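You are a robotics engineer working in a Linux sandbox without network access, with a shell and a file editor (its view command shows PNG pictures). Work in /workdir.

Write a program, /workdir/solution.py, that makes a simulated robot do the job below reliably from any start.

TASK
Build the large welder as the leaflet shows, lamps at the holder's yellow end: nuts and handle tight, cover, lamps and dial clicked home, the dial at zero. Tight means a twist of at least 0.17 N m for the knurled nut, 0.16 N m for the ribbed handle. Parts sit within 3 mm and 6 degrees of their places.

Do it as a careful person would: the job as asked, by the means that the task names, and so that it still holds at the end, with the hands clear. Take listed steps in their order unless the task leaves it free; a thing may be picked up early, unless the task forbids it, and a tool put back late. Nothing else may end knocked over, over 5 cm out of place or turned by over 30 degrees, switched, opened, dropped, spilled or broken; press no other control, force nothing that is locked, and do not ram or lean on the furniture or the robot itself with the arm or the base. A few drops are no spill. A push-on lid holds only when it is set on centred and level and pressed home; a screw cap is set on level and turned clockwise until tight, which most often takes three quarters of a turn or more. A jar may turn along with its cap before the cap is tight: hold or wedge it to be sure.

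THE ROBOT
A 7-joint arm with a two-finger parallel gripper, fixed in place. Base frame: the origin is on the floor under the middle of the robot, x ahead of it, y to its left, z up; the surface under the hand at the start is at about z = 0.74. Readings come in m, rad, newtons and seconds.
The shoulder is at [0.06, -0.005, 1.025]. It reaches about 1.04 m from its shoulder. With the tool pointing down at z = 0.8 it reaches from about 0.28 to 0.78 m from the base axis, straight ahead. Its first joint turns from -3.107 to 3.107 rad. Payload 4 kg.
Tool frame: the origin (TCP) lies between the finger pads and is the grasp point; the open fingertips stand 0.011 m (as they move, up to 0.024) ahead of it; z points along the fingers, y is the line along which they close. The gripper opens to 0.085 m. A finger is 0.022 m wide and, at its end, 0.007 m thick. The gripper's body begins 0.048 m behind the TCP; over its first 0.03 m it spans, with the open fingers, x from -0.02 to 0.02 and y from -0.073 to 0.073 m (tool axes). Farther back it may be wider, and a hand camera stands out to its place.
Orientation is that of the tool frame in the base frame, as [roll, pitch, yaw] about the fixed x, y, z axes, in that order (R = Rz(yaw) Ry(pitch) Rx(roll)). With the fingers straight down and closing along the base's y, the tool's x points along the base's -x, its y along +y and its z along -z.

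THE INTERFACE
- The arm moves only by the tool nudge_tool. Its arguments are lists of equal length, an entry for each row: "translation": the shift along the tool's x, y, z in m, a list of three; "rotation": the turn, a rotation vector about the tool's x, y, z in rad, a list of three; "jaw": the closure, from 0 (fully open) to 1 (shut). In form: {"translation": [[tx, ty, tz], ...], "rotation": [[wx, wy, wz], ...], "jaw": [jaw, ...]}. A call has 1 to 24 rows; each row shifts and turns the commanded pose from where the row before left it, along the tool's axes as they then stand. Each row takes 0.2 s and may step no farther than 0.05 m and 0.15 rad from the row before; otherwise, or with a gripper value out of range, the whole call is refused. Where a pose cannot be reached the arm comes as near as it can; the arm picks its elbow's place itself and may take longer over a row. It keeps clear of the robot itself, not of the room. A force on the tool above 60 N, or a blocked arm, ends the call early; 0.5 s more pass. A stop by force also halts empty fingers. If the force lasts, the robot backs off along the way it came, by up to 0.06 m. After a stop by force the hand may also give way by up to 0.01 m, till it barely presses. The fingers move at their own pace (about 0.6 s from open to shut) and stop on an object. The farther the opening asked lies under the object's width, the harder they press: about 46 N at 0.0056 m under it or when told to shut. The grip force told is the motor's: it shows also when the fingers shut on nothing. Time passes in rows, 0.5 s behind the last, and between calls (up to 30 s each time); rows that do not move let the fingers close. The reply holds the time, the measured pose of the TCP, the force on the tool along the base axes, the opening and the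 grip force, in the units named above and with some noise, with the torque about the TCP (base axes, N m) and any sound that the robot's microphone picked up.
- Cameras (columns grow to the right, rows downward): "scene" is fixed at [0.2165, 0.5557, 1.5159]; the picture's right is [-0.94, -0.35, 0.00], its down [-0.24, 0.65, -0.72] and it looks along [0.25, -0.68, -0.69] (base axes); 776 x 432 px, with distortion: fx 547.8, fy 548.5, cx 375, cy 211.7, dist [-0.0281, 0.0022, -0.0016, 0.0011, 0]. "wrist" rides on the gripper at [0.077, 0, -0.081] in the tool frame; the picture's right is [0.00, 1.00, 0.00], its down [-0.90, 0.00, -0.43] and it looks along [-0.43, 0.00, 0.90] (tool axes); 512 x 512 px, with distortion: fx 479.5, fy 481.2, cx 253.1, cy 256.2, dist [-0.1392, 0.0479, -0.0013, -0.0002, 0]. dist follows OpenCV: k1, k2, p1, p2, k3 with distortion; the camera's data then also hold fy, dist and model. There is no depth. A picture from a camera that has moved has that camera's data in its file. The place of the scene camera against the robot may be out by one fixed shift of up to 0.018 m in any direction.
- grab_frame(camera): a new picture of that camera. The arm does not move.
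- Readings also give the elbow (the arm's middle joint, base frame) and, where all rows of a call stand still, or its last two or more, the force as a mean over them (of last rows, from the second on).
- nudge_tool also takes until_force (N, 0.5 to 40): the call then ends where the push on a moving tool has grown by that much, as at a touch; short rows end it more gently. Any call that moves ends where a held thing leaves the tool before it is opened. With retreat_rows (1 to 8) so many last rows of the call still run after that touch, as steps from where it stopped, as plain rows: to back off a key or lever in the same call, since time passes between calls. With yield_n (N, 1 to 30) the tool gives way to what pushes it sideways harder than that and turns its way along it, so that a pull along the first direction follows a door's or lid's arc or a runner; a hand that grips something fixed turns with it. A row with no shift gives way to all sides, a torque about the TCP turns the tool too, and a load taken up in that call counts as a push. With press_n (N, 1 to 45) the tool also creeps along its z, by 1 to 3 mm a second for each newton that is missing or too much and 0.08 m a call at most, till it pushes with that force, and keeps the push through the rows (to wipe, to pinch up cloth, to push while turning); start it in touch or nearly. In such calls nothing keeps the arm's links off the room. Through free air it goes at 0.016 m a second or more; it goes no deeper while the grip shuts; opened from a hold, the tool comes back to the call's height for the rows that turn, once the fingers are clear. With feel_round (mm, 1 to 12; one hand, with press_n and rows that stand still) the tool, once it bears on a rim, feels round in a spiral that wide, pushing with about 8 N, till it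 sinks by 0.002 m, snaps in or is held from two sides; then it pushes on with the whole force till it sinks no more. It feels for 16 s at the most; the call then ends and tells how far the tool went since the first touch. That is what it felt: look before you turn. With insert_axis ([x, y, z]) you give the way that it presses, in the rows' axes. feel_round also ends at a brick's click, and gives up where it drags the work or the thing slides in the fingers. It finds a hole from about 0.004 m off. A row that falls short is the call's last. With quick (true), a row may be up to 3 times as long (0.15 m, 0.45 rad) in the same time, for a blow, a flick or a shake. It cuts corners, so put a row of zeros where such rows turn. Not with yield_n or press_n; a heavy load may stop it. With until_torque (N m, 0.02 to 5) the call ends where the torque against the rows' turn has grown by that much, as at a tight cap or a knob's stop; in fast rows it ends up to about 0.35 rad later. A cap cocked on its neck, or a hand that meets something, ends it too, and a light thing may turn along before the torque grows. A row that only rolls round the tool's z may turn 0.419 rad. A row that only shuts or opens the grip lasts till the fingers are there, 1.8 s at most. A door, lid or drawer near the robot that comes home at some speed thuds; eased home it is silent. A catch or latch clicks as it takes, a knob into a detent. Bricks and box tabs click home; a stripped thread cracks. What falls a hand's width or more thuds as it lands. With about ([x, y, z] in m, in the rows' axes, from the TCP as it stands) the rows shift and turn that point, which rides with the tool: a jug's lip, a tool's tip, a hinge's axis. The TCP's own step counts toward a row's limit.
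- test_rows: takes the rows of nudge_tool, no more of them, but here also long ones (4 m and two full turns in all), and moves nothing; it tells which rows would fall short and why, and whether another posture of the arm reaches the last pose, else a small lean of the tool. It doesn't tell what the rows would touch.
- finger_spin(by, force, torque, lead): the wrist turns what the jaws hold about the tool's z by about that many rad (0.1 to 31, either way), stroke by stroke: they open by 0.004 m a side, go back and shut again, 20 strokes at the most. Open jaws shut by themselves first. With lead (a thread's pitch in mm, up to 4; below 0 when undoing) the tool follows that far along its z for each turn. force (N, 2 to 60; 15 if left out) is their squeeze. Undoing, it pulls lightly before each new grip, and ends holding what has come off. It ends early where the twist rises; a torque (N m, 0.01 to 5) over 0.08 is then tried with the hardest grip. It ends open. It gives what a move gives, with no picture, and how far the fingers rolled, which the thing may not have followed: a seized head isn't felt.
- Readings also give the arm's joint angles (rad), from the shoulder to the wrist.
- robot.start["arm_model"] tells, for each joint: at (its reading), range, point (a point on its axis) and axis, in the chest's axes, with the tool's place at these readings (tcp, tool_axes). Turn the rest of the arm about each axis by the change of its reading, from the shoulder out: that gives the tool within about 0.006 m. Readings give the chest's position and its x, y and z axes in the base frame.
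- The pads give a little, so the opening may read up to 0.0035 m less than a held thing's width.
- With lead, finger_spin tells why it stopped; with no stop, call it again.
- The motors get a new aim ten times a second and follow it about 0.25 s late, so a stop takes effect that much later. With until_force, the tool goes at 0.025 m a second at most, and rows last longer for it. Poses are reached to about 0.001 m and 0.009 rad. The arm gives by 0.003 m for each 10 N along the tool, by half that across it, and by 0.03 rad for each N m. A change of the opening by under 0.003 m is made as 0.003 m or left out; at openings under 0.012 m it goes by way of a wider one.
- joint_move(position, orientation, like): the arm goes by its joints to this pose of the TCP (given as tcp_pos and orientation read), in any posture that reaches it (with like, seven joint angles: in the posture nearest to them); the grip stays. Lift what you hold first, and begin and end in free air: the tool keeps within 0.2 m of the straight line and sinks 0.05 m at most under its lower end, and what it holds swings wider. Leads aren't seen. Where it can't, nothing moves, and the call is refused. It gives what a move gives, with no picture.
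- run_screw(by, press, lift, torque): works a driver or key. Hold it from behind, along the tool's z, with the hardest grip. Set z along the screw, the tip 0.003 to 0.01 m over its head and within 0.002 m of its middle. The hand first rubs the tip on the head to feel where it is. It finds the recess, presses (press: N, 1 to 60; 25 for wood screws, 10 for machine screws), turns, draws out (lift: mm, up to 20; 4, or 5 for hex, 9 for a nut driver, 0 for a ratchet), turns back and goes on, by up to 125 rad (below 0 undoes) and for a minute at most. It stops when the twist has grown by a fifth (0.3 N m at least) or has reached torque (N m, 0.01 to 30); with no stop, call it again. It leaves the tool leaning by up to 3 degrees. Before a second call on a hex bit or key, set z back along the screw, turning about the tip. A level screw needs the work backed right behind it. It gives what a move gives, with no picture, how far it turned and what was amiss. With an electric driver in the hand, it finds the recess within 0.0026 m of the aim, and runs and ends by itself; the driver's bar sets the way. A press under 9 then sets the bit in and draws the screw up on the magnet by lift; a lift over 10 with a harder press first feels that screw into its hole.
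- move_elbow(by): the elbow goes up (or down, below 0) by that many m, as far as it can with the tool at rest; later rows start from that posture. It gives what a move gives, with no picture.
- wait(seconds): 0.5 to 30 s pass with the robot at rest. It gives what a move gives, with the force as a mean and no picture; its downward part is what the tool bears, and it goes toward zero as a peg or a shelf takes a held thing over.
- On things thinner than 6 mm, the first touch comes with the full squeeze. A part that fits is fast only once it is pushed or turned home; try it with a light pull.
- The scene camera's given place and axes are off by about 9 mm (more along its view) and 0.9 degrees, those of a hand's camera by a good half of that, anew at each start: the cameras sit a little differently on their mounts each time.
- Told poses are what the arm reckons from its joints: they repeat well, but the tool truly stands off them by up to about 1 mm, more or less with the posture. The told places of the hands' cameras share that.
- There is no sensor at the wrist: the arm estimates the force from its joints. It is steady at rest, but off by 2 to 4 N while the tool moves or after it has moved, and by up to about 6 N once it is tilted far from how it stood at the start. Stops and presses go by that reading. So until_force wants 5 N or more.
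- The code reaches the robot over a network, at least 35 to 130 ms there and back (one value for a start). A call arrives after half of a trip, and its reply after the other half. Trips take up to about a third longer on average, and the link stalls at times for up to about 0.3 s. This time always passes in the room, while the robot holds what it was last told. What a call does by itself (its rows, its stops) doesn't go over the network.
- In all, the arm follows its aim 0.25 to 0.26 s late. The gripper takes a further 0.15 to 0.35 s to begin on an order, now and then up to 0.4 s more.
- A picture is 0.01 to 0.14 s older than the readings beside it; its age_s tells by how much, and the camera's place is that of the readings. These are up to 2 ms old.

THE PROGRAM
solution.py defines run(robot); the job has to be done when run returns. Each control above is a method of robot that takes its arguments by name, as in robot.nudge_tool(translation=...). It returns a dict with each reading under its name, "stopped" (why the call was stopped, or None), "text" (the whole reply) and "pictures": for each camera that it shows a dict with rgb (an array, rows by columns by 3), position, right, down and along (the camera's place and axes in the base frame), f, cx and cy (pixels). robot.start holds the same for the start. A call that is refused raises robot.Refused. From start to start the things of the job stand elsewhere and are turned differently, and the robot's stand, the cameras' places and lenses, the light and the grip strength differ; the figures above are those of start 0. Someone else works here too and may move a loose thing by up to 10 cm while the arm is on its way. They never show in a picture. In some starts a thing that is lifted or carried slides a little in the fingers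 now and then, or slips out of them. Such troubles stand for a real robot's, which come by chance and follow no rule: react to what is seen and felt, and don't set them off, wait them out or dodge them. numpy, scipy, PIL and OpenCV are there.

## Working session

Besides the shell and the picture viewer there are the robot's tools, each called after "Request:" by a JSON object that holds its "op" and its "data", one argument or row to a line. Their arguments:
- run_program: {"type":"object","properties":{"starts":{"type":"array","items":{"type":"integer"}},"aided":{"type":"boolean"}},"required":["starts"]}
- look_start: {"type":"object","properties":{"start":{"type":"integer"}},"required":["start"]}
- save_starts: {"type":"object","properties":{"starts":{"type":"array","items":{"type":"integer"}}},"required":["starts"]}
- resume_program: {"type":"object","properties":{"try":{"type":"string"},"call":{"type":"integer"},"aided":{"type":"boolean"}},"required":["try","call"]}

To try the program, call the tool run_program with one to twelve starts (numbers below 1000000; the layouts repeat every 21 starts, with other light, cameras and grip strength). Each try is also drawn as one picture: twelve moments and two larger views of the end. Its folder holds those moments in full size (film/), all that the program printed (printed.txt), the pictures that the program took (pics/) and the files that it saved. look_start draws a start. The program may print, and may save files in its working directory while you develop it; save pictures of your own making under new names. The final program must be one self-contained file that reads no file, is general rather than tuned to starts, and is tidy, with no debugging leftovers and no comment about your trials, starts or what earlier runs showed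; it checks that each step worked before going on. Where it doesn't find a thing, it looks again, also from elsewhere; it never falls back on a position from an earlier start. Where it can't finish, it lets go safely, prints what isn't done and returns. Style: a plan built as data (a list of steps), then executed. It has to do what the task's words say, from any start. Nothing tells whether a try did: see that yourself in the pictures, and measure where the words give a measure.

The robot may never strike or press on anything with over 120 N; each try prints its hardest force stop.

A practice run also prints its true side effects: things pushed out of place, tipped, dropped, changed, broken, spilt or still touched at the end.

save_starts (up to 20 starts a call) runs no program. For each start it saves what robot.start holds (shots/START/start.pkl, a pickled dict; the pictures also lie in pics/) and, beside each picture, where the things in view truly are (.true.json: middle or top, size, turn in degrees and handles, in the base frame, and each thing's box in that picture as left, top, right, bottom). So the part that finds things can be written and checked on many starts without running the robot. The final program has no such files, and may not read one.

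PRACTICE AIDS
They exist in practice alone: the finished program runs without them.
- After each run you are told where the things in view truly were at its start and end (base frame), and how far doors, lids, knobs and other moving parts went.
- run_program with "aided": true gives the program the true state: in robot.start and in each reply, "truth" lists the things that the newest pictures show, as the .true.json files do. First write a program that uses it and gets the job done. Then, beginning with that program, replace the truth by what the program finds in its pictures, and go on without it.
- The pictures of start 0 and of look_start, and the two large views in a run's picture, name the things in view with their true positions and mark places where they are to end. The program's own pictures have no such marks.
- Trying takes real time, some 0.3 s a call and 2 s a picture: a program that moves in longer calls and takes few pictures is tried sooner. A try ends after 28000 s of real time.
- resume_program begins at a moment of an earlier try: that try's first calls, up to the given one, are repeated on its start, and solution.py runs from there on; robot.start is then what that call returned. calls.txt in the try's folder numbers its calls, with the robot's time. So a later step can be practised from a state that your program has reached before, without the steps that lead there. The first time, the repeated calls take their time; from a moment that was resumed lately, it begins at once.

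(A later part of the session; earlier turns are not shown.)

```bash
cd /workdir; cat src/p3_arm.py src/p4_bench.py | cut -c1-220 | head -c 29000
```

```text
# ---------------------------------------------------------------- the arm

SHOULDER = np.array([0.06, 0.0, 1.025])
UPPER, FORE, HAND = 0.4208, 0.3143, 0.3095
OPEN = 0.085
FLIP = turn(PI * X)
JOINT_LOW, JOINT_HIGH = np.array([[-2.6, -0.6, -1, 0.12, -2.6, -1.4, -2.9], [2.6, 2.1, 1, 2.5, 2.6, 2.04, 2.9]])
RESERVE = np.array([0.1, 0.1, 0, 0.14, 0.1, 0.08, 0.17])


class Trouble(Exception):
    """Something that the present attempt can't get past."""


def joints_for(tool, reserve=RESERVE, like=np.zeros(7)):
    """Joint angles with the elbow straight up, or None where they come too near their limits.
    The wrist may bend either way; the one nearer to like is taken."""
    wrist = tool[:3, 3] - HAND * tool[:3, 2] - SHOULDER
    bend = (wrist @ wrist - UPPER ** 2 - FORE ** 2) / (2 * UPPER * FORE)
    if abs(bend) >= 1:
        return None
    base, elbow = heading(wrist), np.arccos(bend)
    lift = np.arctan2(norm(wrist[:2]), wrist[2]) - np.arctan2(FORE * np.sin(elbow), UPPER + FORE * bend)
    M = turn(-(lift + elbow) * Y) @ turn(-base * Z) @ tool
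    roll, pitch, spin = -heading(M[:, 2]), np.arccos(np.clip(M[2, 2], -1, 1)), np.arctan2(M[2, 1], M[2, 0])
    ways = np.array([[base, lift, 0, elbow, roll, pitch, spin],
                     [base, lift, 0, elbow, wrap(roll + PI), -pitch, wrap(spin + PI)]])
    ways = ways[((ways >= JOINT_LOW + reserve) & (ways <= JOINT_HIGH - reserve)).all(1) & (True, abs(roll) > 2.1)]
    return min(ways, key=lambda joints: abs(joints - like)[4:].sum(), default=None)


def tool_for(q):
    return (pose(SHOULDER) @ turn(q[0] * Z) @ turn(q[1] * Y) @ pose(UPPER * Z) @ turn(q[3] * Y) @ pose(FORE * Z)
            @ turn(-q[4] * Z) @ turn(q[5] * Y) @ pose(HAND * Z) @ turn((PI - q[6]) * Z))


def between(A, B, share):
    return pose(A[:3, 3] + share * (B - A)[:3, 3], (A @ turn(share * rotvec(inv(A) @ B)))[:3, :3])


def straight(A, B, step):
    distance, angle = apart(A, B)
    count = max(1, int(np.ceil(max(distance / step, angle / min(0.14, 8 * step)))))
    return [between(A, B, (k + 1) / count) for k in range(count)]


def raised(T, height):
    return pose(height * Z) @ T


def backed(tool, distance):
    return tool @ pose(-distance * Z)


def gazing(target, yaw, tilt, distance):
    """The tool pose that centres target in the picture, the camera leaning out on the side yaw."""
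    return pose(target) @ turn(yaw * Z) @ turn(tilt * Y) @ FLIP @ turn(PI / 2 * Z) @ pose(-distance * Z) @ inv(CAMERA)


def within_reach(tool):
    """The pose, or one shifted as little as needed toward the middle of the arm's range."""
    way = outward(heading(tool[:3, 3] - SHOULDER))
    for shift in sorted(0.015 * np.arange(-20, 10), key=abs):
        if joints_for(pose(shift * way) @ tool, RESERVE * (shift != 0)) is not None:
            return pose(shift * way) @ tool
    return tool


class Arm:
    """The robot's controls, in terms of poses in the base frame. Rows are relative to the pose
    last commanded, so that is kept track of as aim."""

    def __init__(self, robot):
        self.robot, self.reading = robot, robot.start
        self.aim, self.aim_known = self.tool, False
        self.opening, self.clicked = min(OPEN, self.width), False

    @property
    def tool(self):
        return pose(self.reading["tcp_pos"], Rotation.from_euler("xyz", self.reading["orientation"]).as_matrix())

    @property
    def width(self):
        return self.reading["gripper_width"]

    @property
    def joints(self):
        return np.array(self.reading["joint angles"])

    @property
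    def force(self):
        return np.array(self.reading["wrist_force"])

    @property
    def stopped(self):
        return self.reading["stopped"] or ""

    @property
    def fell_short(self):
        return "out of reach" in self.reading["text"]

    @property
    def cramped(self):
        """Whether a joint has come to its end, or the wrist has rolled over on passing its straight posture."""
        roll, pitch = self.joints[4:6]
        return self.fell_short or abs(pitch) > 0.3 and abs(roll) > (2.7 if pitch > 0 else 1.8)

    def read(self, reply):
        self.reading = reply
        self.clicked |= any(sound in str(reply.get("heard")) for sound in ("snap", "click"))

    def call(self, control, **arguments):
        """Runs a control that moves the tool in its own way."""
        self.read(getattr(self.robot, control)(**arguments))
        self.aim, self.aim_known = self.tool, False

    def follow(self, poses, **options):
        """Moves through the poses, a row for each; False if it was stopped on the way."""
        for first in range(0, len(poses), 24):
            chain = [self.aim] + poses[first:first + 24]
            steps = [inv(a) @ b for a, b in itertools.pairwise(chain)]
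            self.read(self.robot.nudge_tool(
                translation=[step[:3, 3].tolist() for step in steps],
                rotation=[rotvec(step).tolist() for step in steps],
                jaw=[float(1 - self.opening / OPEN)] * len(steps), **options))
            self.aim = chain[-1]
            if self.stopped or self.fell_short:
                "as was asked" in self.stopped or log("  STOP", self.stopped[:70], off(self.tool, self.aim), self.force)  #DEV
                passed = [T for a, b in itertools.pairwise(chain) for T in straight(a, b, 0.0005)]
                passed = [self.tool] if self.fell_short else passed
                self.aim = min(passed, key=lambda T: apart(T, self.tool) @ np.array([1, 0.1]))
                self.aim_known = False
                return False
        return True

    def move(self, goal, step=0.01, rest=0, **options):
        return self.follow(straight(self.aim, goal, step) + [goal] * rest, **options)

    def push(self, force, rows=2, **options):
        """Presses straight down, where the tool stands."""
        attitude = self.aim[:3, :3]
        self.follow([self.aim] * rows, press_n=force, insert_axis=(-attitude[2]).tolist(), **options)
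        self.aim, self.aim_known = pose(self.tool[:3, 3], attitude), False

    def come_to_rest(self):
        """In free air: waits till the tool stands, and draws aim toward where it does."""
        before = self.aim
        for _ in range(4):
            if apart(self.tool, before) @ np.array([1, 0.1]) < 0.002:
                break
            before = self.tool
            self.follow([self.aim] * 2)
        self.aim, self.aim_known = between(self.aim, self.tool, 0.4 if self.aim_known else 0.9), True

    def set_jaws(self, opening):
        self.opening = float(np.clip(opening, 0, OPEN))
        self.follow([self.aim] * 2)

    def swing(self, goal):
        """Goes to a pose by the joints, into the posture with the elbow up; False if refused."""
        try:
            self.call("joint_move", position=goal[:3, 3].tolist(), like=joints_for(goal, 0).tolist(),
                      orientation=Rotation.from_matrix(goal[:3, :3]).as_euler("xyz").tolist())
        except self.robot.Refused as refusal:
            log("refused", refusal)  #DEV
            return False
        if apart(self.tool, goal)[0] < 0.003:
            self.aim, self.aim_known = goal, True
        return True

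    def unwind(self):
        """Up from the work, and from any posture to the one with the elbow up and the camera facing outward."""
        for _ in range(6):
            if self.aim[2, 3] < 1.05:
                self.move(within_reach(raised(self.aim, 1.1 - self.aim[2, 3])), 0.04)
        side = heading(self.tool[:3, 3] - SHOULDER)
        home = tool_for([side, 0.1, 0, 1.6, 0, PI - 1.7, 0])
        log("  UNWIND", self.joints)  #DEV
        for _ in range(4):
            if self.swing(home) and abs(self.joints[2]) < 0.4 and not self.cramped:
                return
            self.move(pose(tool_for([side, 0, 0, 1.65, 0, PI - 1.65, 0])[:3, 3], self.aim[:3, :3]), 0.04)
            self.call("move_elbow", by=0.2)
        raise Trouble("the arm can't get into its working posture")


# ---------------------------------------------------------------- keeping clear

@dataclass
class Grip:
    """The tool's pose in a part's frame, the part's width, and the opening that passes it.
    A rough grip closes askew, so that the part turns in it."""
    tool: np.ndarray
    width: float
    opening: float
    rough: bool = False


def hand_at(tool, width):
    return [Thing(kind, tool) for kind in (jaws(round(width, 3), BULK), PALM, WRIST)]


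def headroom(movers):
    """Height of the lowest point of these things above the bench."""
    return min((mover.shape.wires @ mover.pose[2, :3]).min() + mover.pose[2, 3] for mover in movers) - TABLE


def clearance(movers, things, enough):
    for mover, thing in itertools.product(movers, things):
        if enough > 0 and norm(mover.centre - thing.centre) < mover.shape.radius + thing.shape.radius + enough:
            enough = gap(mover, thing, enough)
    return enough


def route(start, posture, goal, width, things, load=None):
    """Rows from start (joints at posture) to goal that keep clear, as low as may be and slower near things.
    load is a thing in the hand, its pose given in the tool frame."""
    def room(tool):
        movers = hand_at(tool, width) + ([Thing(load.kind, tool @ load.pose)] if load else [])
        return clearance(movers, things, min(0.05, headroom(movers)))

    ends = [(end, min(room(end), 0.02)) for end in (start, goal)]

    def leg(A, qa, B, qb, widening):
        plumb = norm((A - B)[:2, 3]) < 0.1 and apart(A, B)[1] < 0.05
        by_joints = qa is not None and qb is not None and max(abs(qb - qa)) > 0.45 and not plumb
        rows, share = [A], 0.0

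        def at(t):
            return tool_for(qa + t * (qb - qa)) if by_joints else between(A, B, t)

        while share < 1:
            free = room(rows[-1])
            if free < min(0.02, *(0.6 * own + widening * apart(rows[-1], end)[0] - 0.002 for end, own in ends)):
                return None
            distance, angle = apart(at(share), at(share + 0.01))
            pace = np.clip(0.008 + 0.8 * free, 0.008, 0.046)
            share = min(1, share + 0.01 / max(distance / pace, angle / min(0.135, 5 * pace), 1e-6))
            rows += straight(rows[-1], at(share), 0.049)
        return rows[1:]

    top, final = max(start[2, 3], goal[2, 3]), joints_for(goal, like=posture / 2)
    final = posture if final is None else final
    for widening, rise in itertools.product((0.15, 0.02), (None, 0, 0.03, 0.06, 0.1, 0.15, 0.2, 0.26)):
        stops = [] if rise is None else [within_reach(raised(T, top + rise - T[2, 3])) for T in (start, goal)]
        if any(joints_for(stop, 0) is None for stop in stops):
            continue
        rows, chain = [], [start, *stops, goal]
        joints = [joints_for(T, 0, posture if 2 * k < len(chain) else final) for k, T in enumerate(chain)]
        for (A, qa), (B, qb) in itertools.pairwise(zip(chain, joints)):
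            piece = leg(A, qa, B, qb, widening) if max(apart(A, B)) > 1e-5 else []
            if piece is None:
                break
            rows += piece
        else:
            return rows
    return None


def spun(T, count):
    return [T @ turn(2 * PI * k / count * Z) for k in range(count)]


def lean_of(tool):
    return np.degrees(np.arccos(np.clip(-tool[2, 2], -1, 1)))


def closings(part):
    """Lines along which the pads can close on a part: frame (y along the line), width, cost."""
    kind = part.kind
    height, _, *widths = np.array(kind.hold) * MM
    height = max(height - 0.007, 0.002) if part.pose[2, 2] < -0.5 else height
    frames = spun(pose(height * Z), 1 if kind.same == 0 else 24 if kind.alike > 4 else 2 * len(widths))
    lines = [(frame, widths[k % len(widths)], 0.5 * (k % len(widths))) for k, frame in enumerate(frames)]
    length = kind.shape.high[0 if kind.same else slice(None), 2].max()
    if length < (0.075 if kind.same else 0.03) and abs(part.pose[2, 2]) < 0.5:
        lines += [(pose(length / 2 * Z) @ turn(side * PI / 2 * X), length, 1.5) for side in SIDES]
    if kind.shape.radius > 0.06 and abs(part.pose[2, 0]) > 0.5:
        upper = pose((0.045 * np.sign(part.pose[2, 0]), 0, min(height, 0.045)))
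        lines += [(frame, widths[0], 3) for frame in spun(upper, 2)]
    return lines


def stances(part):
    """Poses that the part may be taken in, with their costs: a round one is the same all
    round, and a flat-sided one rocks into line with slightly slanting pads."""
    if part.kind.same == 0:
        return [(T, 0) for T in spun(part.pose, 24)]
    up = part.kind.hold[0] * MM * Z
    return [(part.pose @ pose(up) @ turn(rock * X) @ pose(-up), 30 * abs(rock)) for rock in (0, 0.1, -0.1, 0.2, -0.2)]


def lump(part):
    """The upright cylinder that encloses the part as it lies."""
    points = place(part.pose, part.shape.wires) / MM
    (x, y), radius = cv2.minEnclosingCircle(np.float32(points[:, :2]))
    low, height = points[:, 2].min(), np.ptp(points[:, 2])
    middle = np.median(points[:, 2]) - low
    kind = Kind("lump", Shape(rod(radius, 0, height, BLACK)), same=0, hold=(middle, 6, 2 * radius))
    return Thing(kind, pose(np.array([x, y, low]) * MM))


def plan_carry(part, goals, things, start, stroke=0.03, most_lean=60):
    """The best way to take the part and bring it to one of the goal poses, which it enters from
    stroke above. Gives the tool's pose for taking it, the grip and the goal; or None."""
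    deepest, here, rooms = part.kind.hold[1] * MM, joints_for(start), {}

    def reachable(poses, base, limit, slant=0.28):
        for T, cost in poses:
            tool = T @ base
            lean = lean_of(tool)
            joints = joints_for(tool) if lean < limit + 3 and abs(tool[2, 1]) < slant else None
            if joints is not None:
                strain = 0.2 * abs(joints[6]) + max(0, abs(joints[6]) - 1.5) + 3 * max(0, 0.6 - joints[3]) + 3 * abs(tool[2, 1])
                yield T, joints, cost + strain + lean / 25 + (lean / 45) ** 2

    def room(tool, grip, lift):
        key = (tool.tobytes(), grip.opening)
        if key not in rooms:
            free = 0.006 if headroom(hand_at(tool, grip.width)[:2]) > 0.001 else -1
            for stance, width in [(tool, grip.opening), (tool, grip.width),
                                  *[(backed(tool, d), grip.opening) for d in (0.015, 0.03, 0.045)],
                                  *[(raised(tool, d), grip.width) for d in (lift / 2, lift)]]:
                if free > 0.0008:
                    free = clearance(hand_at(stance, width), things, free) if joints_for(stance) is not None else -1
            for height, start in itertools.product((0.06, 0.1, 0.14), (tool, backed(tool, 0.045))):
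                if free > 0.0008:
                    free = clearance(hand_at(raised(start, height), grip.opening), things, free + height / 30) - height / 30
            way_out = free > 0.0008 and joints_for(within_reach(raised(backed(tool, 0.045), 0.1)), 0) is not None
            rooms[key] = free if way_out else -1
        return rooms[key]

    def embraces(grip):
        key = grip.tool.tobytes()
        if key not in rooms:
            rooms[key] = clearance(hand_at(grip.tool, grip.width + 0.007), [Thing(part.kind, np.eye(4))], 0.002) > 0.001
        return rooms[key]

    options = []
    for (frame, width, extra), tilt in itertools.product(closings(part), np.radians(np.arange(-180, 180, 15))):
        base = frame @ turn(tilt * Y) @ FLIP @ pose(-tip_ahead(width) * Z)
        takes = list(reachable(stances(part), base, 62, 0.55))
        gives = list(reachable([(goal, 0) for goal in goals], base, most_lean)) if takes else []
        for (T, qt, taking), (goal, qg, giving) in itertools.product(takes, gives):
            travel = 0.25 * norm(qg - qt) + (0 if here is None else 0.1 * norm(qt - here))
            options.append((extra + taking + giving + travel, base, width, T, goal))
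    pads = sorted((2 * (1 - depth / deepest) + 120 * abs(aside) + 1.0 * (play < 0.01), depth, aside, play)
                  for depth in np.linspace(deepest, 2.5 * MM, 5) for aside in (0, 0.004, -0.004, 0.007, -0.007)
                  for play in (0.012, 0.006) if depth > 0.5 * abs(aside))
    best, lowest = None, np.inf
    for cost, base, width, T, goal in sorted(options, key=lambda option: option[0]):
        for extra, depth, aside, play in pads:
            if cost + extra >= lowest or len(rooms) > 6000:
                break
            grip = Grip(base @ pose((aside, 0, depth)), width, min(OPEN, width + play))
            taking = room(T @ grip.tool, grip, 0.03) if embraces(grip) else -1
            giving = room(goal @ grip.tool, grip, stroke) if taking > 0.0008 else -1
            total = cost + extra + 500 * (0.006 - taking) + 300 * max(0, 0.003 - giving)
            if giving > 0.0008 and total < lowest:
                best, lowest = (T @ grip.tool, grip, goal), total
    return best


# ---------------------------------------------------------------- knowing the bench

WORK_LOW, WORK_HIGH = np.array([-0.3, -0.54, 0]), np.array([0.37, 0.54, 0])  # about the holder
SURE_SCORE, GOOD_SCORE = 0.42, 0.5


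def blue_spot(picture):
    """Where the largest blue patch of a picture lies on the bench, or None."""
    red, green, blue = picture["rgb"].astype(float).transpose(2, 0, 1)
    mask = (blue > 1.8 * red) & (blue > 1.5 * green) & (blue > 30)
    _, _, stats, middles = cv2.connectedComponentsWithStats(np.uint8(mask))
    camera = camera_pose(picture)
    for index in np.argsort(-stats[1:, 4]) + 1:
        ray = camera[:3, :3] @ inv(lens_of(picture)[0]) @ np.r_[middles[index], 1]
        depth = (TABLE + 0.02 - camera[2, 3]) / ray[2]
        point = camera[:3, 3] + depth * ray
        if stats[index, 4] * (depth / picture["f"]) ** 2 > 0.002 and 0.3 < norm(point[:2]) < 0.85 and point[0] > 0.3:
            return point
    return None


class Bench:
    """The things on the bench as they are known, and the looking that keeps them known."""

    def __init__(self, arm):
        self.arm, self.things, self.load, self.latest = arm, [], None, None
        self.mount, self.offset, self.tone = np.eye(4), np.zeros(3), None

    def others(self, *left_out):
        return [thing for thing in self.things if thing not in left_out]

    def around(self, thing):
        """The things that may hide part of this one, the one in the hand included."""
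        held = [Thing(self.load.kind, self.arm.tool @ self.load.pose)] if self.load else []
        return beside(thing, self.things) + held

    def unload(self, at, score):
        """Notes that the thing in the hand has left it."""
        self.latest, self.load = Thing(self.load.kind, at, score), None
        self.things.append(self.latest)

    def go(self, goal, rest=2):
        """Takes the hand to the goal by a clear way, and the arm out of a cramped posture."""
        arm = self.arm
        for _ in range(3):
            if arm.cramped:
                arm.unwind()
            rows = route(arm.aim, arm.joints, goal, max(arm.width, arm.opening), self.things, self.load)
            if rows is None:
                raise Trouble("there is no clear way for the hand")
            arrived = arm.follow(rows + [goal] * rest)
            if arm.stopped or not arm.cramped:
                break
        if not arrived:
            raise Trouble("the hand was stopped on its way")
        if rest > 1:
            arm.come_to_rest()

    def photograph(self):
        picture = self.arm.robot.grab_frame(camera="wrist")["pictures"]["wrist"]
        return picture, self.arm.tool, min(OPEN, self.arm.width)

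    def develop(self, picture, _, width):
        tool = pose(-self.offset) @ camera_pose(picture) @ inv(CAMERA)
        view = View(picture, tool, width, self.tone, self.mount)
        record(self, picture, view)  #DEV
        return view

    def snap(self):
        return self.develop(*self.photograph())

    def viewpoint(self, target, yaw, tilt, distance, unlike=()):
        """A free pose near the wished one that shows the target, from another side than unlike."""
        blockers = [thing for thing in self.things if 0.012 < thing.distance([target])[0] < 0.2]
        options = grid((0, 0.5, -0.5, 1.1, -1.1, 1.8, -1.8), np.arange(-0.8, 0.95, 0.1), (1, 1.2, 1.45, 1.8))
        sights = np.array([turn((yaw + aside) * Z)[:3, :3] @ turn(lean * Y)[:3, 2] for aside, lean, _ in options])
        costs = abs(options - (0, tilt, 1)) @ (0.9, 1, 1)
        for view in unlike:
            costs += 8 * np.maximum(0, 0.5 - norm(sights + view.pose[:3, 2], axis=1))
        for aside, lean, scale in options[np.argsort(costs)]:
            tool = gazing(target, yaw + aside, lean, distance * scale)
            if joints_for(tool) is None:
                continue
            camera, hand = tool @ CAMERA, hand_at(tool, self.arm.opening)
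            hidden = any(thing.cast(camera[:3, 3], camera[None, :3, 2])[0][0] < distance * scale - 0.02 for thing in blockers)
            if not hidden and clearance(hand, self.things, min(0.025, headroom(hand))) >= 0.025:
                return tool
        raise Trouble("there is no place to look from")

    def look(self, target, yaw, distance, tilts=(-0.05, 0.55)):
        views = []
        for tilt in tilts:
            self.go(self.viewpoint(target, yaw, tilt, distance, views))
            views.append(self.snap())
        return views

    def sweep(self, middle):
        """Photographs the whole work area from above, row by row."""
        shots = []
        for row, x in enumerate((0.24, 0.03, -0.18)):
            for y in np.linspace(-0.47, 0.47, 6)[::(-1) ** row]:
                target = np.array([middle[0] + x, middle[1] + y, TABLE])
                out = target - SHOULDER
                tilt = np.clip(1.6 * (0.6 - norm(out[:2])), -0.5, 0.3)
                self.go(within_reach(gazing(target, heading(out), tilt, 0.4 / np.cos(tilt))), rest=1)
                shots.append(self.photograph())
        return shots

    def find_holder(self):
        """Roughly where the holder is: from the scene camera, or else from the hand."""
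        robot = self.arm.robot
        middle = blue_spot(robot.grab_frame(camera="scene")["pictures"]["scene"])
        for side in (0, -0.6, 0.6):
            if middle is None:
                self.go(gazing(0.55 * outward(side) + TABLE * Z, side, 0.1, 0.45))
                middle = blue_spot(self.photograph()[0])
        if middle is None:
            raise Trouble("the holder isn't to be seen")
        return middle

    def survey(self):
        """Calibrates the hand camera on the holder and finds all the things."""
        middle = self.find_holder()
        shots = self.sweep(middle)
        for yaw, tilt in ((1.6, 0.5), (0.0, 0.6), (0.0, 0.0), (-1.6, 0.5)):
            self.go(within_reach(gazing(middle, yaw, tilt, 0.28)), rest=3)
            shots.append(self.photograph())
        self.tone = bench_tone(shots[-2][0]["rgb"])
        self.offset = np.median([(camera_pose(picture) @ inv(CAMERA) - tool)[:3, 3] for picture, tool, _ in shots], axis=0)
        views = [self.develop(*shot) for shot in shots]
        guesses = scan(HOLDER, *resting(HOLDER), views[-4:], middle - 0.08, middle + 0.08, 1)
        if not guesses:
            raise Trouble("the holder isn't where it seemed to be")
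        holder = max(variants(guesses[0]), key=lambda option: colour_score(option, views[-4:]))
        self.mount, self.holder = calibrate(holder, best_views(holder, views, 9))
        for view in views:
            view.remount(self.mount)
        log("holder", desc(rate(self.holder, views[-4:])), "mount", off(self.mount, np.eye(4)), self.offset * 1000)  #DEV
        self.things = [self.holder]
        self.take_stock(views)

    def sightings(self, thing, views):
        """The views in which nothing hides the top of the thing."""
        top = thing.centre + 0.9 * (place(thing.pose, thing.shape.corners)[:, 2].max() - thing.centre[2]) * Z
        return [view for view in views if view.shows(top[None])[0]
                and all(other.cast(view.eye, (top - view.eye)[None])[0][0] > 1 for other in self.others(thing))]

    def take_stock(self, views):
        """Finds the things that aren't known, or are no longer in their places, in pictures of the whole work area."""
        for thing in self.things:
            clear = self.sightings(thing, views)
            if thing.loose and clear and settle(thing, clear, beside(thing, self.things)).score < LEAST_SCORE:
                thing.score = 0
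        self.things = [thing for thing in self.things if thing.score or not thing.loose]
        for view, thing in itertools.product(views, self.things):
            view.explain(thing)
        area = self.holder.centre + WORK_LOW, self.holder.centre + WORK_HIGH
        rounds = [(group, False, GOOD_SCORE) for group in GROUPS] + [(sum(GROUPS, ()), True, LEAST_SCORE)]
        for group, fallen, least in rounds:
            wanted = [kind for kind in group for _ in range(kind.count - sum(thing.kind is kind for thing in self.things))]
            found = search(wanted, views, *area, self.things, fallen, least)
            stands = [Thing(STAND, thing.pose @ inv(turn(np.radians(LEAFLET.rests[0]) * Y)))
                      for thing in found if thing.kind is LEAFLET]
            for view, stand in itertools.product(views, stands):
                view.explain(stand)
            self.things += found + stands
        for thing in self.things:
            thing.loose &= bool(thing.kind.hold)
            self.ground(thing)
        log("stock", "; ".join(desc(thing) for thing in self.things))  #DEV

    def ground(self, thing):
        """Sets a loose thing down on what lies under its middle, unless that is the work."""
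        if thing.loose:
            origin = thing.centre + (headroom([thing]) + TABLE + 0.008 - thing.centre[2]) * Z
            drops = [other.cast(origin, -Z[None])[0][0] for other in beside(thing, self.things, 0.0)]
            floor = origin[2] - min([drop for drop in drops if drop > 0] + [origin[2] - self.holder.pose[2, 3]])
            rise = floor - TABLE - headroom([thing])
            if abs(rise) < 0.006 and floor < TABLE + 0.04:
                thing.pose = raised(thing.pose, rise)

    def refresh(self, views, part, reach):
        """Brings a part and the loose things within reach of it up to date. One that isn't found gets score 0."""
        middle, options = part.centre, {}
        near = [thing for thing in self.things if thing.distance([middle])[0] < reach + 0.15]
        for thing in near:
            if thing is part or thing.loose and thing.distance([middle])[0] < reach and self.sightings(thing, views) == views:
                seen = settle(thing, views, beside(thing, self.things))
                log("  seen", desc(seen), off(seen.pose, thing.pose), np.array([100 * rate(fit(v, views), views).score for v in variants(seen)]) if 1 < len(variants(seen)) < 5 else "")  #DEV
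                if thing is part or seen.score < GOOD_SCORE:
                    options[thing] = seen
                else:
                    self.adopt(thing, seen)
        for view, thing in itertools.product(views, near):
            if thing not in options:
                view.explain(thing)
        doubtful = not part.score or any(seen.score < GOOD_SCORE for seen in options.values())
        reach = reach + 0.1 if doubtful else 0.015
        found = search([thing.kind for thing in options], views, middle - reach, middle + reach,
                       self.others(*options), True, SURE_SCORE, options.values())
        for thing in options:
            same = [seen for seen in found if seen.kind is thing.kind]
            seen = min(same, key=lambda seen: norm(seen.centre - thing.centre), default=Thing(thing.kind, thing.pose))
            found = [other for other in found if other is not seen]
            apart(seen.pose, options[thing].pose)[0] > 0.002 and log("  SOUGHT", desc(seen))  #DEV
            self.adopt(thing, seen)

    def adopt(self, thing, seen):
        thing.pose, thing.score = seen.pose, seen.score
        self.ground(thing)

    def locate(self, part, yaw):
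        """Measures a part from close by, looking farther round where it isn't in its place."""
        close = 0.15 + 1.2 * part.shape.radius
        for _ in range(5):
            before, distance = part.centre, close if part.score else 0.36
            try:
                views = self.look(before, yaw, distance)
            except Trouble:
                part.score = 0
                raise
            self.refresh(views, part, 0.06 if part.score else 0.14)
            if part.score and distance == close and norm(part.centre - before) < 0.04:
                return True
            if not part.score and distance != close:
                break
        return False

    def choose(self, kind):
        """The loose part of this kind to take next. While any is missing, the whole bench is searched first."""
        def parts():
  
```

```bash
cd /workdir; cat src/p4_bench.py | cut -c1-220; cat dev/allsurvey.sh; cat dev/harness.py; cat build.py
```

```text
# ---------------------------------------------------------------- knowing the bench

WORK_LOW, WORK_HIGH = np.array([-0.3, -0.54, 0]), np.array([0.37, 0.54, 0])  # about the holder
SURE_SCORE, GOOD_SCORE = 0.42, 0.5


def blue_spot(picture):
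    """Where the largest blue patch of a picture lies on the bench, or None."""
    red, green, blue = picture["rgb"].astype(float).transpose(2, 0, 1)
    mask = (blue > 1.8 * red) & (blue > 1.5 * green) & (blue > 30)
    _, _, stats, middles = cv2.connectedComponentsWithStats(np.uint8(mask))
    camera = camera_pose(picture)
    for index in np.argsort(-stats[1:, 4]) + 1:
        ray = camera[:3, :3] @ inv(lens_of(picture)[0]) @ np.r_[middles[index], 1]
        depth = (TABLE + 0.02 - camera[2, 3]) / ray[2]
        point = camera[:3, 3] + depth * ray
        if stats[index, 4] * (depth / picture["f"]) ** 2 > 0.002 and 0.3 < norm(point[:2]) < 0.85 and point[0] > 0.3:
            return point
    return None


class Bench:
    """The things on the bench as they are known, and the looking that keeps them known."""

    def __init__(self, arm):
        self.arm, self.things, self.load, self.latest = arm, [], None, None
        self.mount, self.offset, self.tone = np.eye(4), np.zeros(3), None

    def others(self, *left_out):
        return [thing for thing in self.things if thing not in left_out]

    def around(self, thing):
        """The things that may hide part of this one, the one in the hand included."""
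        held = [Thing(self.load.kind, self.arm.tool @ self.load.pose)] if self.load else []
        return beside(thing, self.things) + held

    def unload(self, at, score):
        """Notes that the thing in the hand has left it."""
        self.latest, self.load = Thing(self.load.kind, at, score), None
        self.things.append(self.latest)

    def go(self, goal, rest=2):
        """Takes the hand to the goal by a clear way, and the arm out of a cramped posture."""
        arm = self.arm
        for _ in range(3):
            if arm.cramped:
                arm.unwind()
            rows = route(arm.aim, arm.joints, goal, max(arm.width, arm.opening), self.things, self.load)
            if rows is None:
                raise Trouble("there is no clear way for the hand")
            arrived = arm.follow(rows + [goal] * rest)
            if arm.stopped or not arm.cramped:
                break
        if not arrived:
            raise Trouble("the hand was stopped on its way")
        if rest > 1:
            arm.come_to_rest()

    def photograph(self):
        picture = self.arm.robot.grab_frame(camera="wrist")["pictures"]["wrist"]
        return picture, self.arm.tool, min(OPEN, self.arm.width)

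    def develop(self, picture, _, width):
        tool = pose(-self.offset) @ camera_pose(picture) @ inv(CAMERA)
        view = View(picture, tool, width, self.tone, self.mount)
        record(self, picture, view)  #DEV
        return view

    def snap(self):
        return self.develop(*self.photograph())

    def viewpoint(self, target, yaw, tilt, distance, unlike=()):
        """A free pose near the wished one that shows the target, from another side than unlike."""
        blockers = [thing for thing in self.things if 0.012 < thing.distance([target])[0] < 0.2]
        options = grid((0, 0.5, -0.5, 1.1, -1.1, 1.8, -1.8), np.arange(-0.8, 0.95, 0.1), (1, 1.2, 1.45, 1.8))
        sights = np.array([turn((yaw + aside) * Z)[:3, :3] @ turn(lean * Y)[:3, 2] for aside, lean, _ in options])
        costs = abs(options - (0, tilt, 1)) @ (0.9, 1, 1)
        for view in unlike:
            costs += 8 * np.maximum(0, 0.5 - norm(sights + view.pose[:3, 2], axis=1))
        for aside, lean, scale in options[np.argsort(costs)]:
            tool = gazing(target, yaw + aside, lean, distance * scale)
            if joints_for(tool) is None:
                continue
            camera, hand = tool @ CAMERA, hand_at(tool, self.arm.opening)
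            hidden = any(thing.cast(camera[:3, 3], camera[None, :3, 2])[0][0] < distance * scale - 0.02 for thing in blockers)
            if not hidden and clearance(hand, self.things, min(0.025, headroom(hand))) >= 0.025:
                return tool
        raise Trouble("there is no place to look from")

    def look(self, target, yaw, distance, tilts=(-0.05, 0.55)):
        views = []
        for tilt in tilts:
            self.go(self.viewpoint(target, yaw, tilt, distance, views))
            views.append(self.snap())
        return views

    def sweep(self, middle):
        """Photographs the whole work area from above, row by row."""
        shots = []
        for row, x in enumerate((0.24, 0.03, -0.18)):
            for y in np.linspace(-0.47, 0.47, 6)[::(-1) ** row]:
                target = np.array([middle[0] + x, middle[1] + y, TABLE])
                out = target - SHOULDER
                tilt = np.clip(1.6 * (0.6 - norm(out[:2])), -0.5, 0.3)
                self.go(within_reach(gazing(target, heading(out), tilt, 0.4 / np.cos(tilt))), rest=1)
                shots.append(self.photograph())
        return shots

    def find_holder(self):
        """Roughly where the holder is: from the scene camera, or else from the hand."""
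        robot = self.arm.robot
        middle = blue_spot(robot.grab_frame(camera="scene")["pictures"]["scene"])
        for side in (0, -0.6, 0.6):
            if middle is None:
                self.go(gazing(0.55 * outward(side) + TABLE * Z, side, 0.1, 0.45))
                middle = blue_spot(self.photograph()[0])
        if middle is None:
            raise Trouble("the holder isn't to be seen")
        return middle

    def survey(self):
        """Calibrates the hand camera on the holder and finds all the things."""
        middle = self.find_holder()
        shots = self.sweep(middle)
        for yaw, tilt in ((1.6, 0.5), (0.0, 0.6), (0.0, 0.0), (-1.6, 0.5)):
            self.go(within_reach(gazing(middle, yaw, tilt, 0.28)), rest=3)
            shots.append(self.photograph())
        self.tone = bench_tone(shots[-2][0]["rgb"])
        self.offset = np.median([(camera_pose(picture) @ inv(CAMERA) - tool)[:3, 3] for picture, tool, _ in shots], axis=0)
        views = [self.develop(*shot) for shot in shots]
        guesses = scan(HOLDER, *resting(HOLDER), views[-4:], middle - 0.08, middle + 0.08, 1)
        if not guesses:
            raise Trouble("the holder isn't where it seemed to be")
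        holder = max(variants(guesses[0]), key=lambda option: colour_score(option, views[-4:]))
        self.mount, self.holder = calibrate(holder, best_views(holder, views, 9))
        for view in views:
            view.remount(self.mount)
        log("holder", desc(rate(self.holder, views[-4:])), "mount", off(self.mount, np.eye(4)), self.offset * 1000)  #DEV
        self.things = [self.holder]
        self.take_stock(views)

    def sightings(self, thing, views):
        """The views in which nothing hides the top of the thing."""
        top = thing.centre + 0.9 * (place(thing.pose, thing.shape.corners)[:, 2].max() - thing.centre[2]) * Z
        return [view for view in views if view.shows(top[None])[0]
                and all(other.cast(view.eye, (top - view.eye)[None])[0][0] > 1 for other in self.others(thing))]

    def take_stock(self, views):
        """Finds the things that aren't known, or are no longer in their places, in pictures of the whole work area."""
        for thing in self.things:
            clear = self.sightings(thing, views)
            if thing.loose and clear and settle(thing, clear, beside(thing, self.things)).score < LEAST_SCORE:
                thing.score = 0
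        self.things = [thing for thing in self.things if thing.score or not thing.loose]
        for view, thing in itertools.product(views, self.things):
            view.explain(thing)
        area = self.holder.centre + WORK_LOW, self.holder.centre + WORK_HIGH
        rounds = [(group, False, GOOD_SCORE) for group in GROUPS] + [(sum(GROUPS, ()), True, LEAST_SCORE)]
        for group, fallen, least in rounds:
            wanted = [kind for kind in group for _ in range(kind.count - sum(thing.kind is kind for thing in self.things))]
            found = search(wanted, views, *area, self.things, fallen, least)
            stands = [Thing(STAND, thing.pose @ inv(turn(np.radians(LEAFLET.rests[0]) * Y)))
                      for thing in found if thing.kind is LEAFLET]
            for view, stand in itertools.product(views, stands):
                view.explain(stand)
            self.things += found + stands
        for thing in self.things:
            thing.loose &= bool(thing.kind.hold)
            self.ground(thing)
        log("stock", "; ".join(desc(thing) for thing in self.things))  #DEV

    def ground(self, thing):
        """Sets a loose thing down on what lies under its middle, unless that is the work."""
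        if thing.loose:
            origin = thing.centre + (headroom([thing]) + TABLE + 0.008 - thing.centre[2]) * Z
            drops = [other.cast(origin, -Z[None])[0][0] for other in beside(thing, self.things, 0.0)]
            floor = origin[2] - min([drop for drop in drops if drop > 0] + [origin[2] - self.holder.pose[2, 3]])
            rise = floor - TABLE - headroom([thing])
            if abs(rise) < 0.006 and floor < TABLE + 0.04:
                thing.pose = raised(thing.pose, rise)

    def refresh(self, views, part, reach):
        """Brings a part and the loose things within reach of it up to date. One that isn't found gets score 0."""
        middle, options = part.centre, {}
        near = [thing for thing in self.things if thing.distance([middle])[0] < reach + 0.15]
        for thing in near:
            if thing is part or thing.loose and thing.distance([middle])[0] < reach and self.sightings(thing, views) == views:
                seen = settle(thing, views, beside(thing, self.things))
                log("  seen", desc(seen), off(seen.pose, thing.pose), np.array([100 * rate(fit(v, views), views).score for v in variants(seen)]) if 1 < len(variants(seen)) < 5 else "")  #DEV
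                if thing is part or seen.score < GOOD_SCORE:
                    options[thing] = seen
                else:
                    self.adopt(thing, seen)
        for view, thing in itertools.product(views, near):
            if thing not in options:
                view.explain(thing)
        doubtful = not part.score or any(seen.score < GOOD_SCORE for seen in options.values())
        reach = reach + 0.1 if doubtful else 0.015
        found = search([thing.kind for thing in options], views, middle - reach, middle + reach,
                       self.others(*options), True, SURE_SCORE, options.values())
        for thing in options:
            same = [seen for seen in found if seen.kind is thing.kind]
            seen = min(same, key=lambda seen: norm(seen.centre - thing.centre), default=Thing(thing.kind, thing.pose))
            found = [other for other in found if other is not seen]
            apart(seen.pose, options[thing].pose)[0] > 0.002 and log("  SOUGHT", desc(seen))  #DEV
            self.adopt(thing, seen)

    def adopt(self, thing, seen):
        thing.pose, thing.score = seen.pose, seen.score
        self.ground(thing)

    def locate(self, part, yaw):
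        """Measures a part from close by, looking farther round where it isn't in its place."""
        close = 0.15 + 1.2 * part.shape.radius
        for _ in range(5):
            before, distance = part.centre, close if part.score else 0.36
            try:
                views = self.look(before, yaw, distance)
            except Trouble:
                part.score = 0
                raise
            self.refresh(views, part, 0.06 if part.score else 0.14)
            if part.score and distance == close and norm(part.centre - before) < 0.04:
                return True
            if not part.score and distance != close:
                break
        return False

    def choose(self, kind):
        """The loose part of this kind to take next. While any is missing, the whole bench is searched first."""
        def parts():
            return [thing for thing in self.things if thing.kind is kind and thing.loose]

        if not parts() or any(thing.loose and not thing.score for thing in self.things):
            self.take_stock([self.develop(*shot) for shot in self.sweep(self.holder.centre)])
        if not parts():
            raise Trouble(f"no {kind.name} is to be seen")
        return max(parts(), key=lambda part: (part is self.latest, part.score > SURE_SCORE,
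                                              clearance([part], self.others(part), 0.05)))

    def free_spot(self, part):
        """A place on the bench, well within reach, with room round it."""
        spots = self.holder.centre * (1, 1, 0) + grid(np.arange(-0.22, 0.1, 0.02), np.arange(-0.36, 0.37, 0.02), [0])
        room = np.min([thing.distance(spots + (TABLE + 0.01) * Z) for thing in self.others(part)], axis=0)
        merit = (np.minimum(room, 0.07 + part.shape.radius) - 0.3 * abs(norm(spots, axis=1) - 0.52)
                 - 0.03 * norm(spots - part.centre, axis=1))
        return spots[np.argmax(merit)]
export OMP_NUM_THREADS=1 OPENBLAS_NUM_THREADS=1
(timeout 570 python3 t26.py 016_1 016_2 016_9 016_13 016_5 016_6 016_10 015_0 015_3 015_4 $1 > o1.txt 2>&1 &  timeout 570 python3 t26.py 016_14 016_15 016_16 016_17 016_12 017_18 017_19 013_7 015_8 015_11 $2 > o2.txt 2>&1; wait); cat o1.txt o2.txt | cut -c1-170

# ---- development harness
import pickle, time, os, traceback, json
cv2.setNumThreads(1)
np.set_printoptions(precision=1, suppress=True, linewidth=200)
_log = open('log.txt', 'w'); _rec = []; _t = [0.0, 0]; _pics = {}
def log(*a):
    print('%4d %4.0f' % (_t[1], _t[0]), *a, file=_log, flush=True)
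def _dump(things): return [(t.kind.name, t.pose.copy(), t.score, t.loose) for t in things]
def record(bench, picture, view):
    _rec.append(dict(n=picture['n'], tool=view.tool, width=view.width, tone=bench.tone, mount=bench.mount, things=_dump(bench.things),
                     load=_dump([bench.load]) if bench.load else None))
def mark(job, left):
    b = job.bench
    log('==', left[0].name if left else 'end', 'cpu %.0f' % time.process_time(), np.round(job.arm.reading['joint angles'], 2).tolist())
    pickle.dump(dict(things=_dump(b.things), fitted={k: b.things.index(v) for k, v in job.fitted.items()}, mount=b.mount, offset=b.offset, tone=b.tone,
                     left=len(left), aim=job.arm.aim, opening=job.arm.opening, call=_t[1]), open('state_%d.pkl' % _t[1], 'wb'))
    pickle.dump(_rec, open('rec.pkl', 'wb'))
class _Robot:
    def __init__(self, robot): self._r = robot; self.start = robot.start; self.Refused = robot.Refused
    def __getattr__(self, name):
        def f(**k):
            _t[1] += 1
            r = getattr(self._r, name)(**k)
            _t[0] = r.get('t', _t[0])
            if 'wrist' in r.get('pictures', {}): _pics[len(_pics)] = 1; r['pictures']['wrist']['n'] = (len(_pics), _t[1])
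            print(_t[1], name, np.round(r.get('joint angles', []), 2).tolist(), file=_jl, flush=True)
            if r.get('truth'): _truth.append((_t[1], r['truth']))
            for k in r:
                if k not in _usual and k != 'taken' and not k.startswith(('stopped in', 'the tool went', 'fingers rolled', 'strokes')): log('  EXTRA', k, str(r[k])[:150])
            return r
        return f
_truth = []; _jl = open('joints.txt', 'w'); _todo = None
_usual = ('stopped,text,t,tcp_pos,orientation,wrist_force,wrist_torque,gripper_width,gripper_force,joint angles,elbow,pictures,truth,mean force,chest position,chest axes,' "joints allow a turn about the tool's z of").split(',')
_run = run
def run(robot):
    global PLAN
    if os.path.exists('/workdir/dev/resume.txt'):
        s = pickle.load(open(open('/workdir/dev/resume.txt').read().strip(), 'rb'))
        _t[1] = s['call']; todo = PLAN[len(PLAN) - s['left']:][:s.get('steps', 99)]; globals()['_todo'] = todo
        def prepare(job):
            b = job.bench; K = {k.name: k for k in sum(GROUPS, (HOLDER, STAND))}
            b.things = [Thing(K[n], T, sc, lo) for n, T, sc, lo in s['things']]; b.holder = b.things[0]
            job.fitted = {k: b.things[i] for k, i in s['fitted'].items()}
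            b.mount, b.offset, b.tone = s['mount'], s['offset'], s['tone']; job.arm.aim, job.arm.opening = s['aim'], s['opening']
        Job.prepare = prepare
        if s.get('clicked'):
            _c = Job.carry_out
            def carry_out(job, step):
                Job.carry_out = _c; job.arm.clicked = True; job.persist(partial(job.attempt, step), job.seat(step))
            Job.carry_out = carry_out
    if os.path.exists('/workdir/dev/survey_only'): PLAN = []
    try:
        _run(_Robot(robot))
    except Exception:
        log(traceback.format_exc()); print(traceback.format_exc()[-600:])
    log('END cpu %.0f' % time.process_time())
    pickle.dump(_rec, open('rec.pkl', 'wb')); pickle.dump(_truth, open('truth.pkl', 'wb'))
import sys,glob
src=''.join(open(f).read() for f in sorted(glob.glob('/workdir/src/p*.py')))
if 'final' in sys.argv:
    src=''.join(l for l in src.splitlines(True) if '#DEV' not in l)
else:
    src+='\n\n'+open('/workdir/dev/draw.py').read()+open('/workdir/dev/harness.py').read()
compile(src,'solution.py','exec')
open('/workdir/solution.py','w').write(src); print(len(src.splitlines()),'lines')
```

```bash
cd /workdir/dev; cat t26.py; bash allsurvey.sh 2>&1 | tail -60
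```

```text
# offline re-run of take_stock on a run's survey pictures
from cmp import *
import off as O; O.log=lambda *a:None
for name in sys.argv[1:]:
    r=Run(name.replace('_','_start')); s=int(name.split('_')[1])
    f=min(glob.glob(r.d+'/state_*.pkl'),key=lambda f:int(f.split('_')[-1][:-4])); S=pickle.load(open(f,'rb'))
    V=[r.view(q['n'][1],S['mount']) for q in r.rec[:22]]
    b=Bench(None); n,P,sc,lo=S['things'][0]; b.holder=Thing(HOLDER,P,sc,False); b.things=[b.holder]; t0=time.time()
    b.take_stock(V); known=b.things
    compare('%s %.0fs'%(name,time.time()-t0),known,r.d); sys.stdout.flush()
    if s<20: pickle.dump([(k.kind.name,k.pose,k.score) for k in known],open(f'found{s}.pkl','wb'))
016_1 36s MISS [] 
016_2 27s MISS [] 
016_9 35s MISS [] 
016_13 25s MISS [] cartrid 0.53
016_5 33s MISS [] 
016_6 27s MISS [] 
016_10 24s MISS [] 
015_0 28s MISS [] red lam 0.53
     red panel lamp [762.  23. 748.] -90.0 90 -> red lamp (758.5 22.7 758.7) yaw 91.7 lean 90.0 s 0.53
015_3 30s MISS [] 
015_4 28s MISS [] 
016_14 23s MISS [] cartrid 0.53 tempera 0.51
     long-spindle thermostat [ 461. -123.  759.] 7.0 0 -> thermostat (458.5 -123.3 758.4) yaw -173.7 lean 0.0 s 0.57
016_15 33s MISS [] red lam 0.50
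     ceramic spacer [790. 165. 752.] 65.0 0 -> ceramic spacer (787.2 165.8 752.3) yaw 0.0 lean 0.0 s 0.80
016_16 28s MISS [] 
016_17 28s MISS [] 
016_12 19s MISS [] 
017_18 32s MISS [] 
017_19 24s MISS [] 
013_7 25s MISS [] 
015_8 26s MISS [] 
015_11 27s MISS [] 
```

```bash
cd /workdir; python3 build.py; ls dev/resume.txt dev/survey_only 2>&1
```

```text
1958 lines
ls: cannot access 'dev/resume.txt': No such file or directory
ls: cannot access 'dev/survey_only': No such file or directory
```

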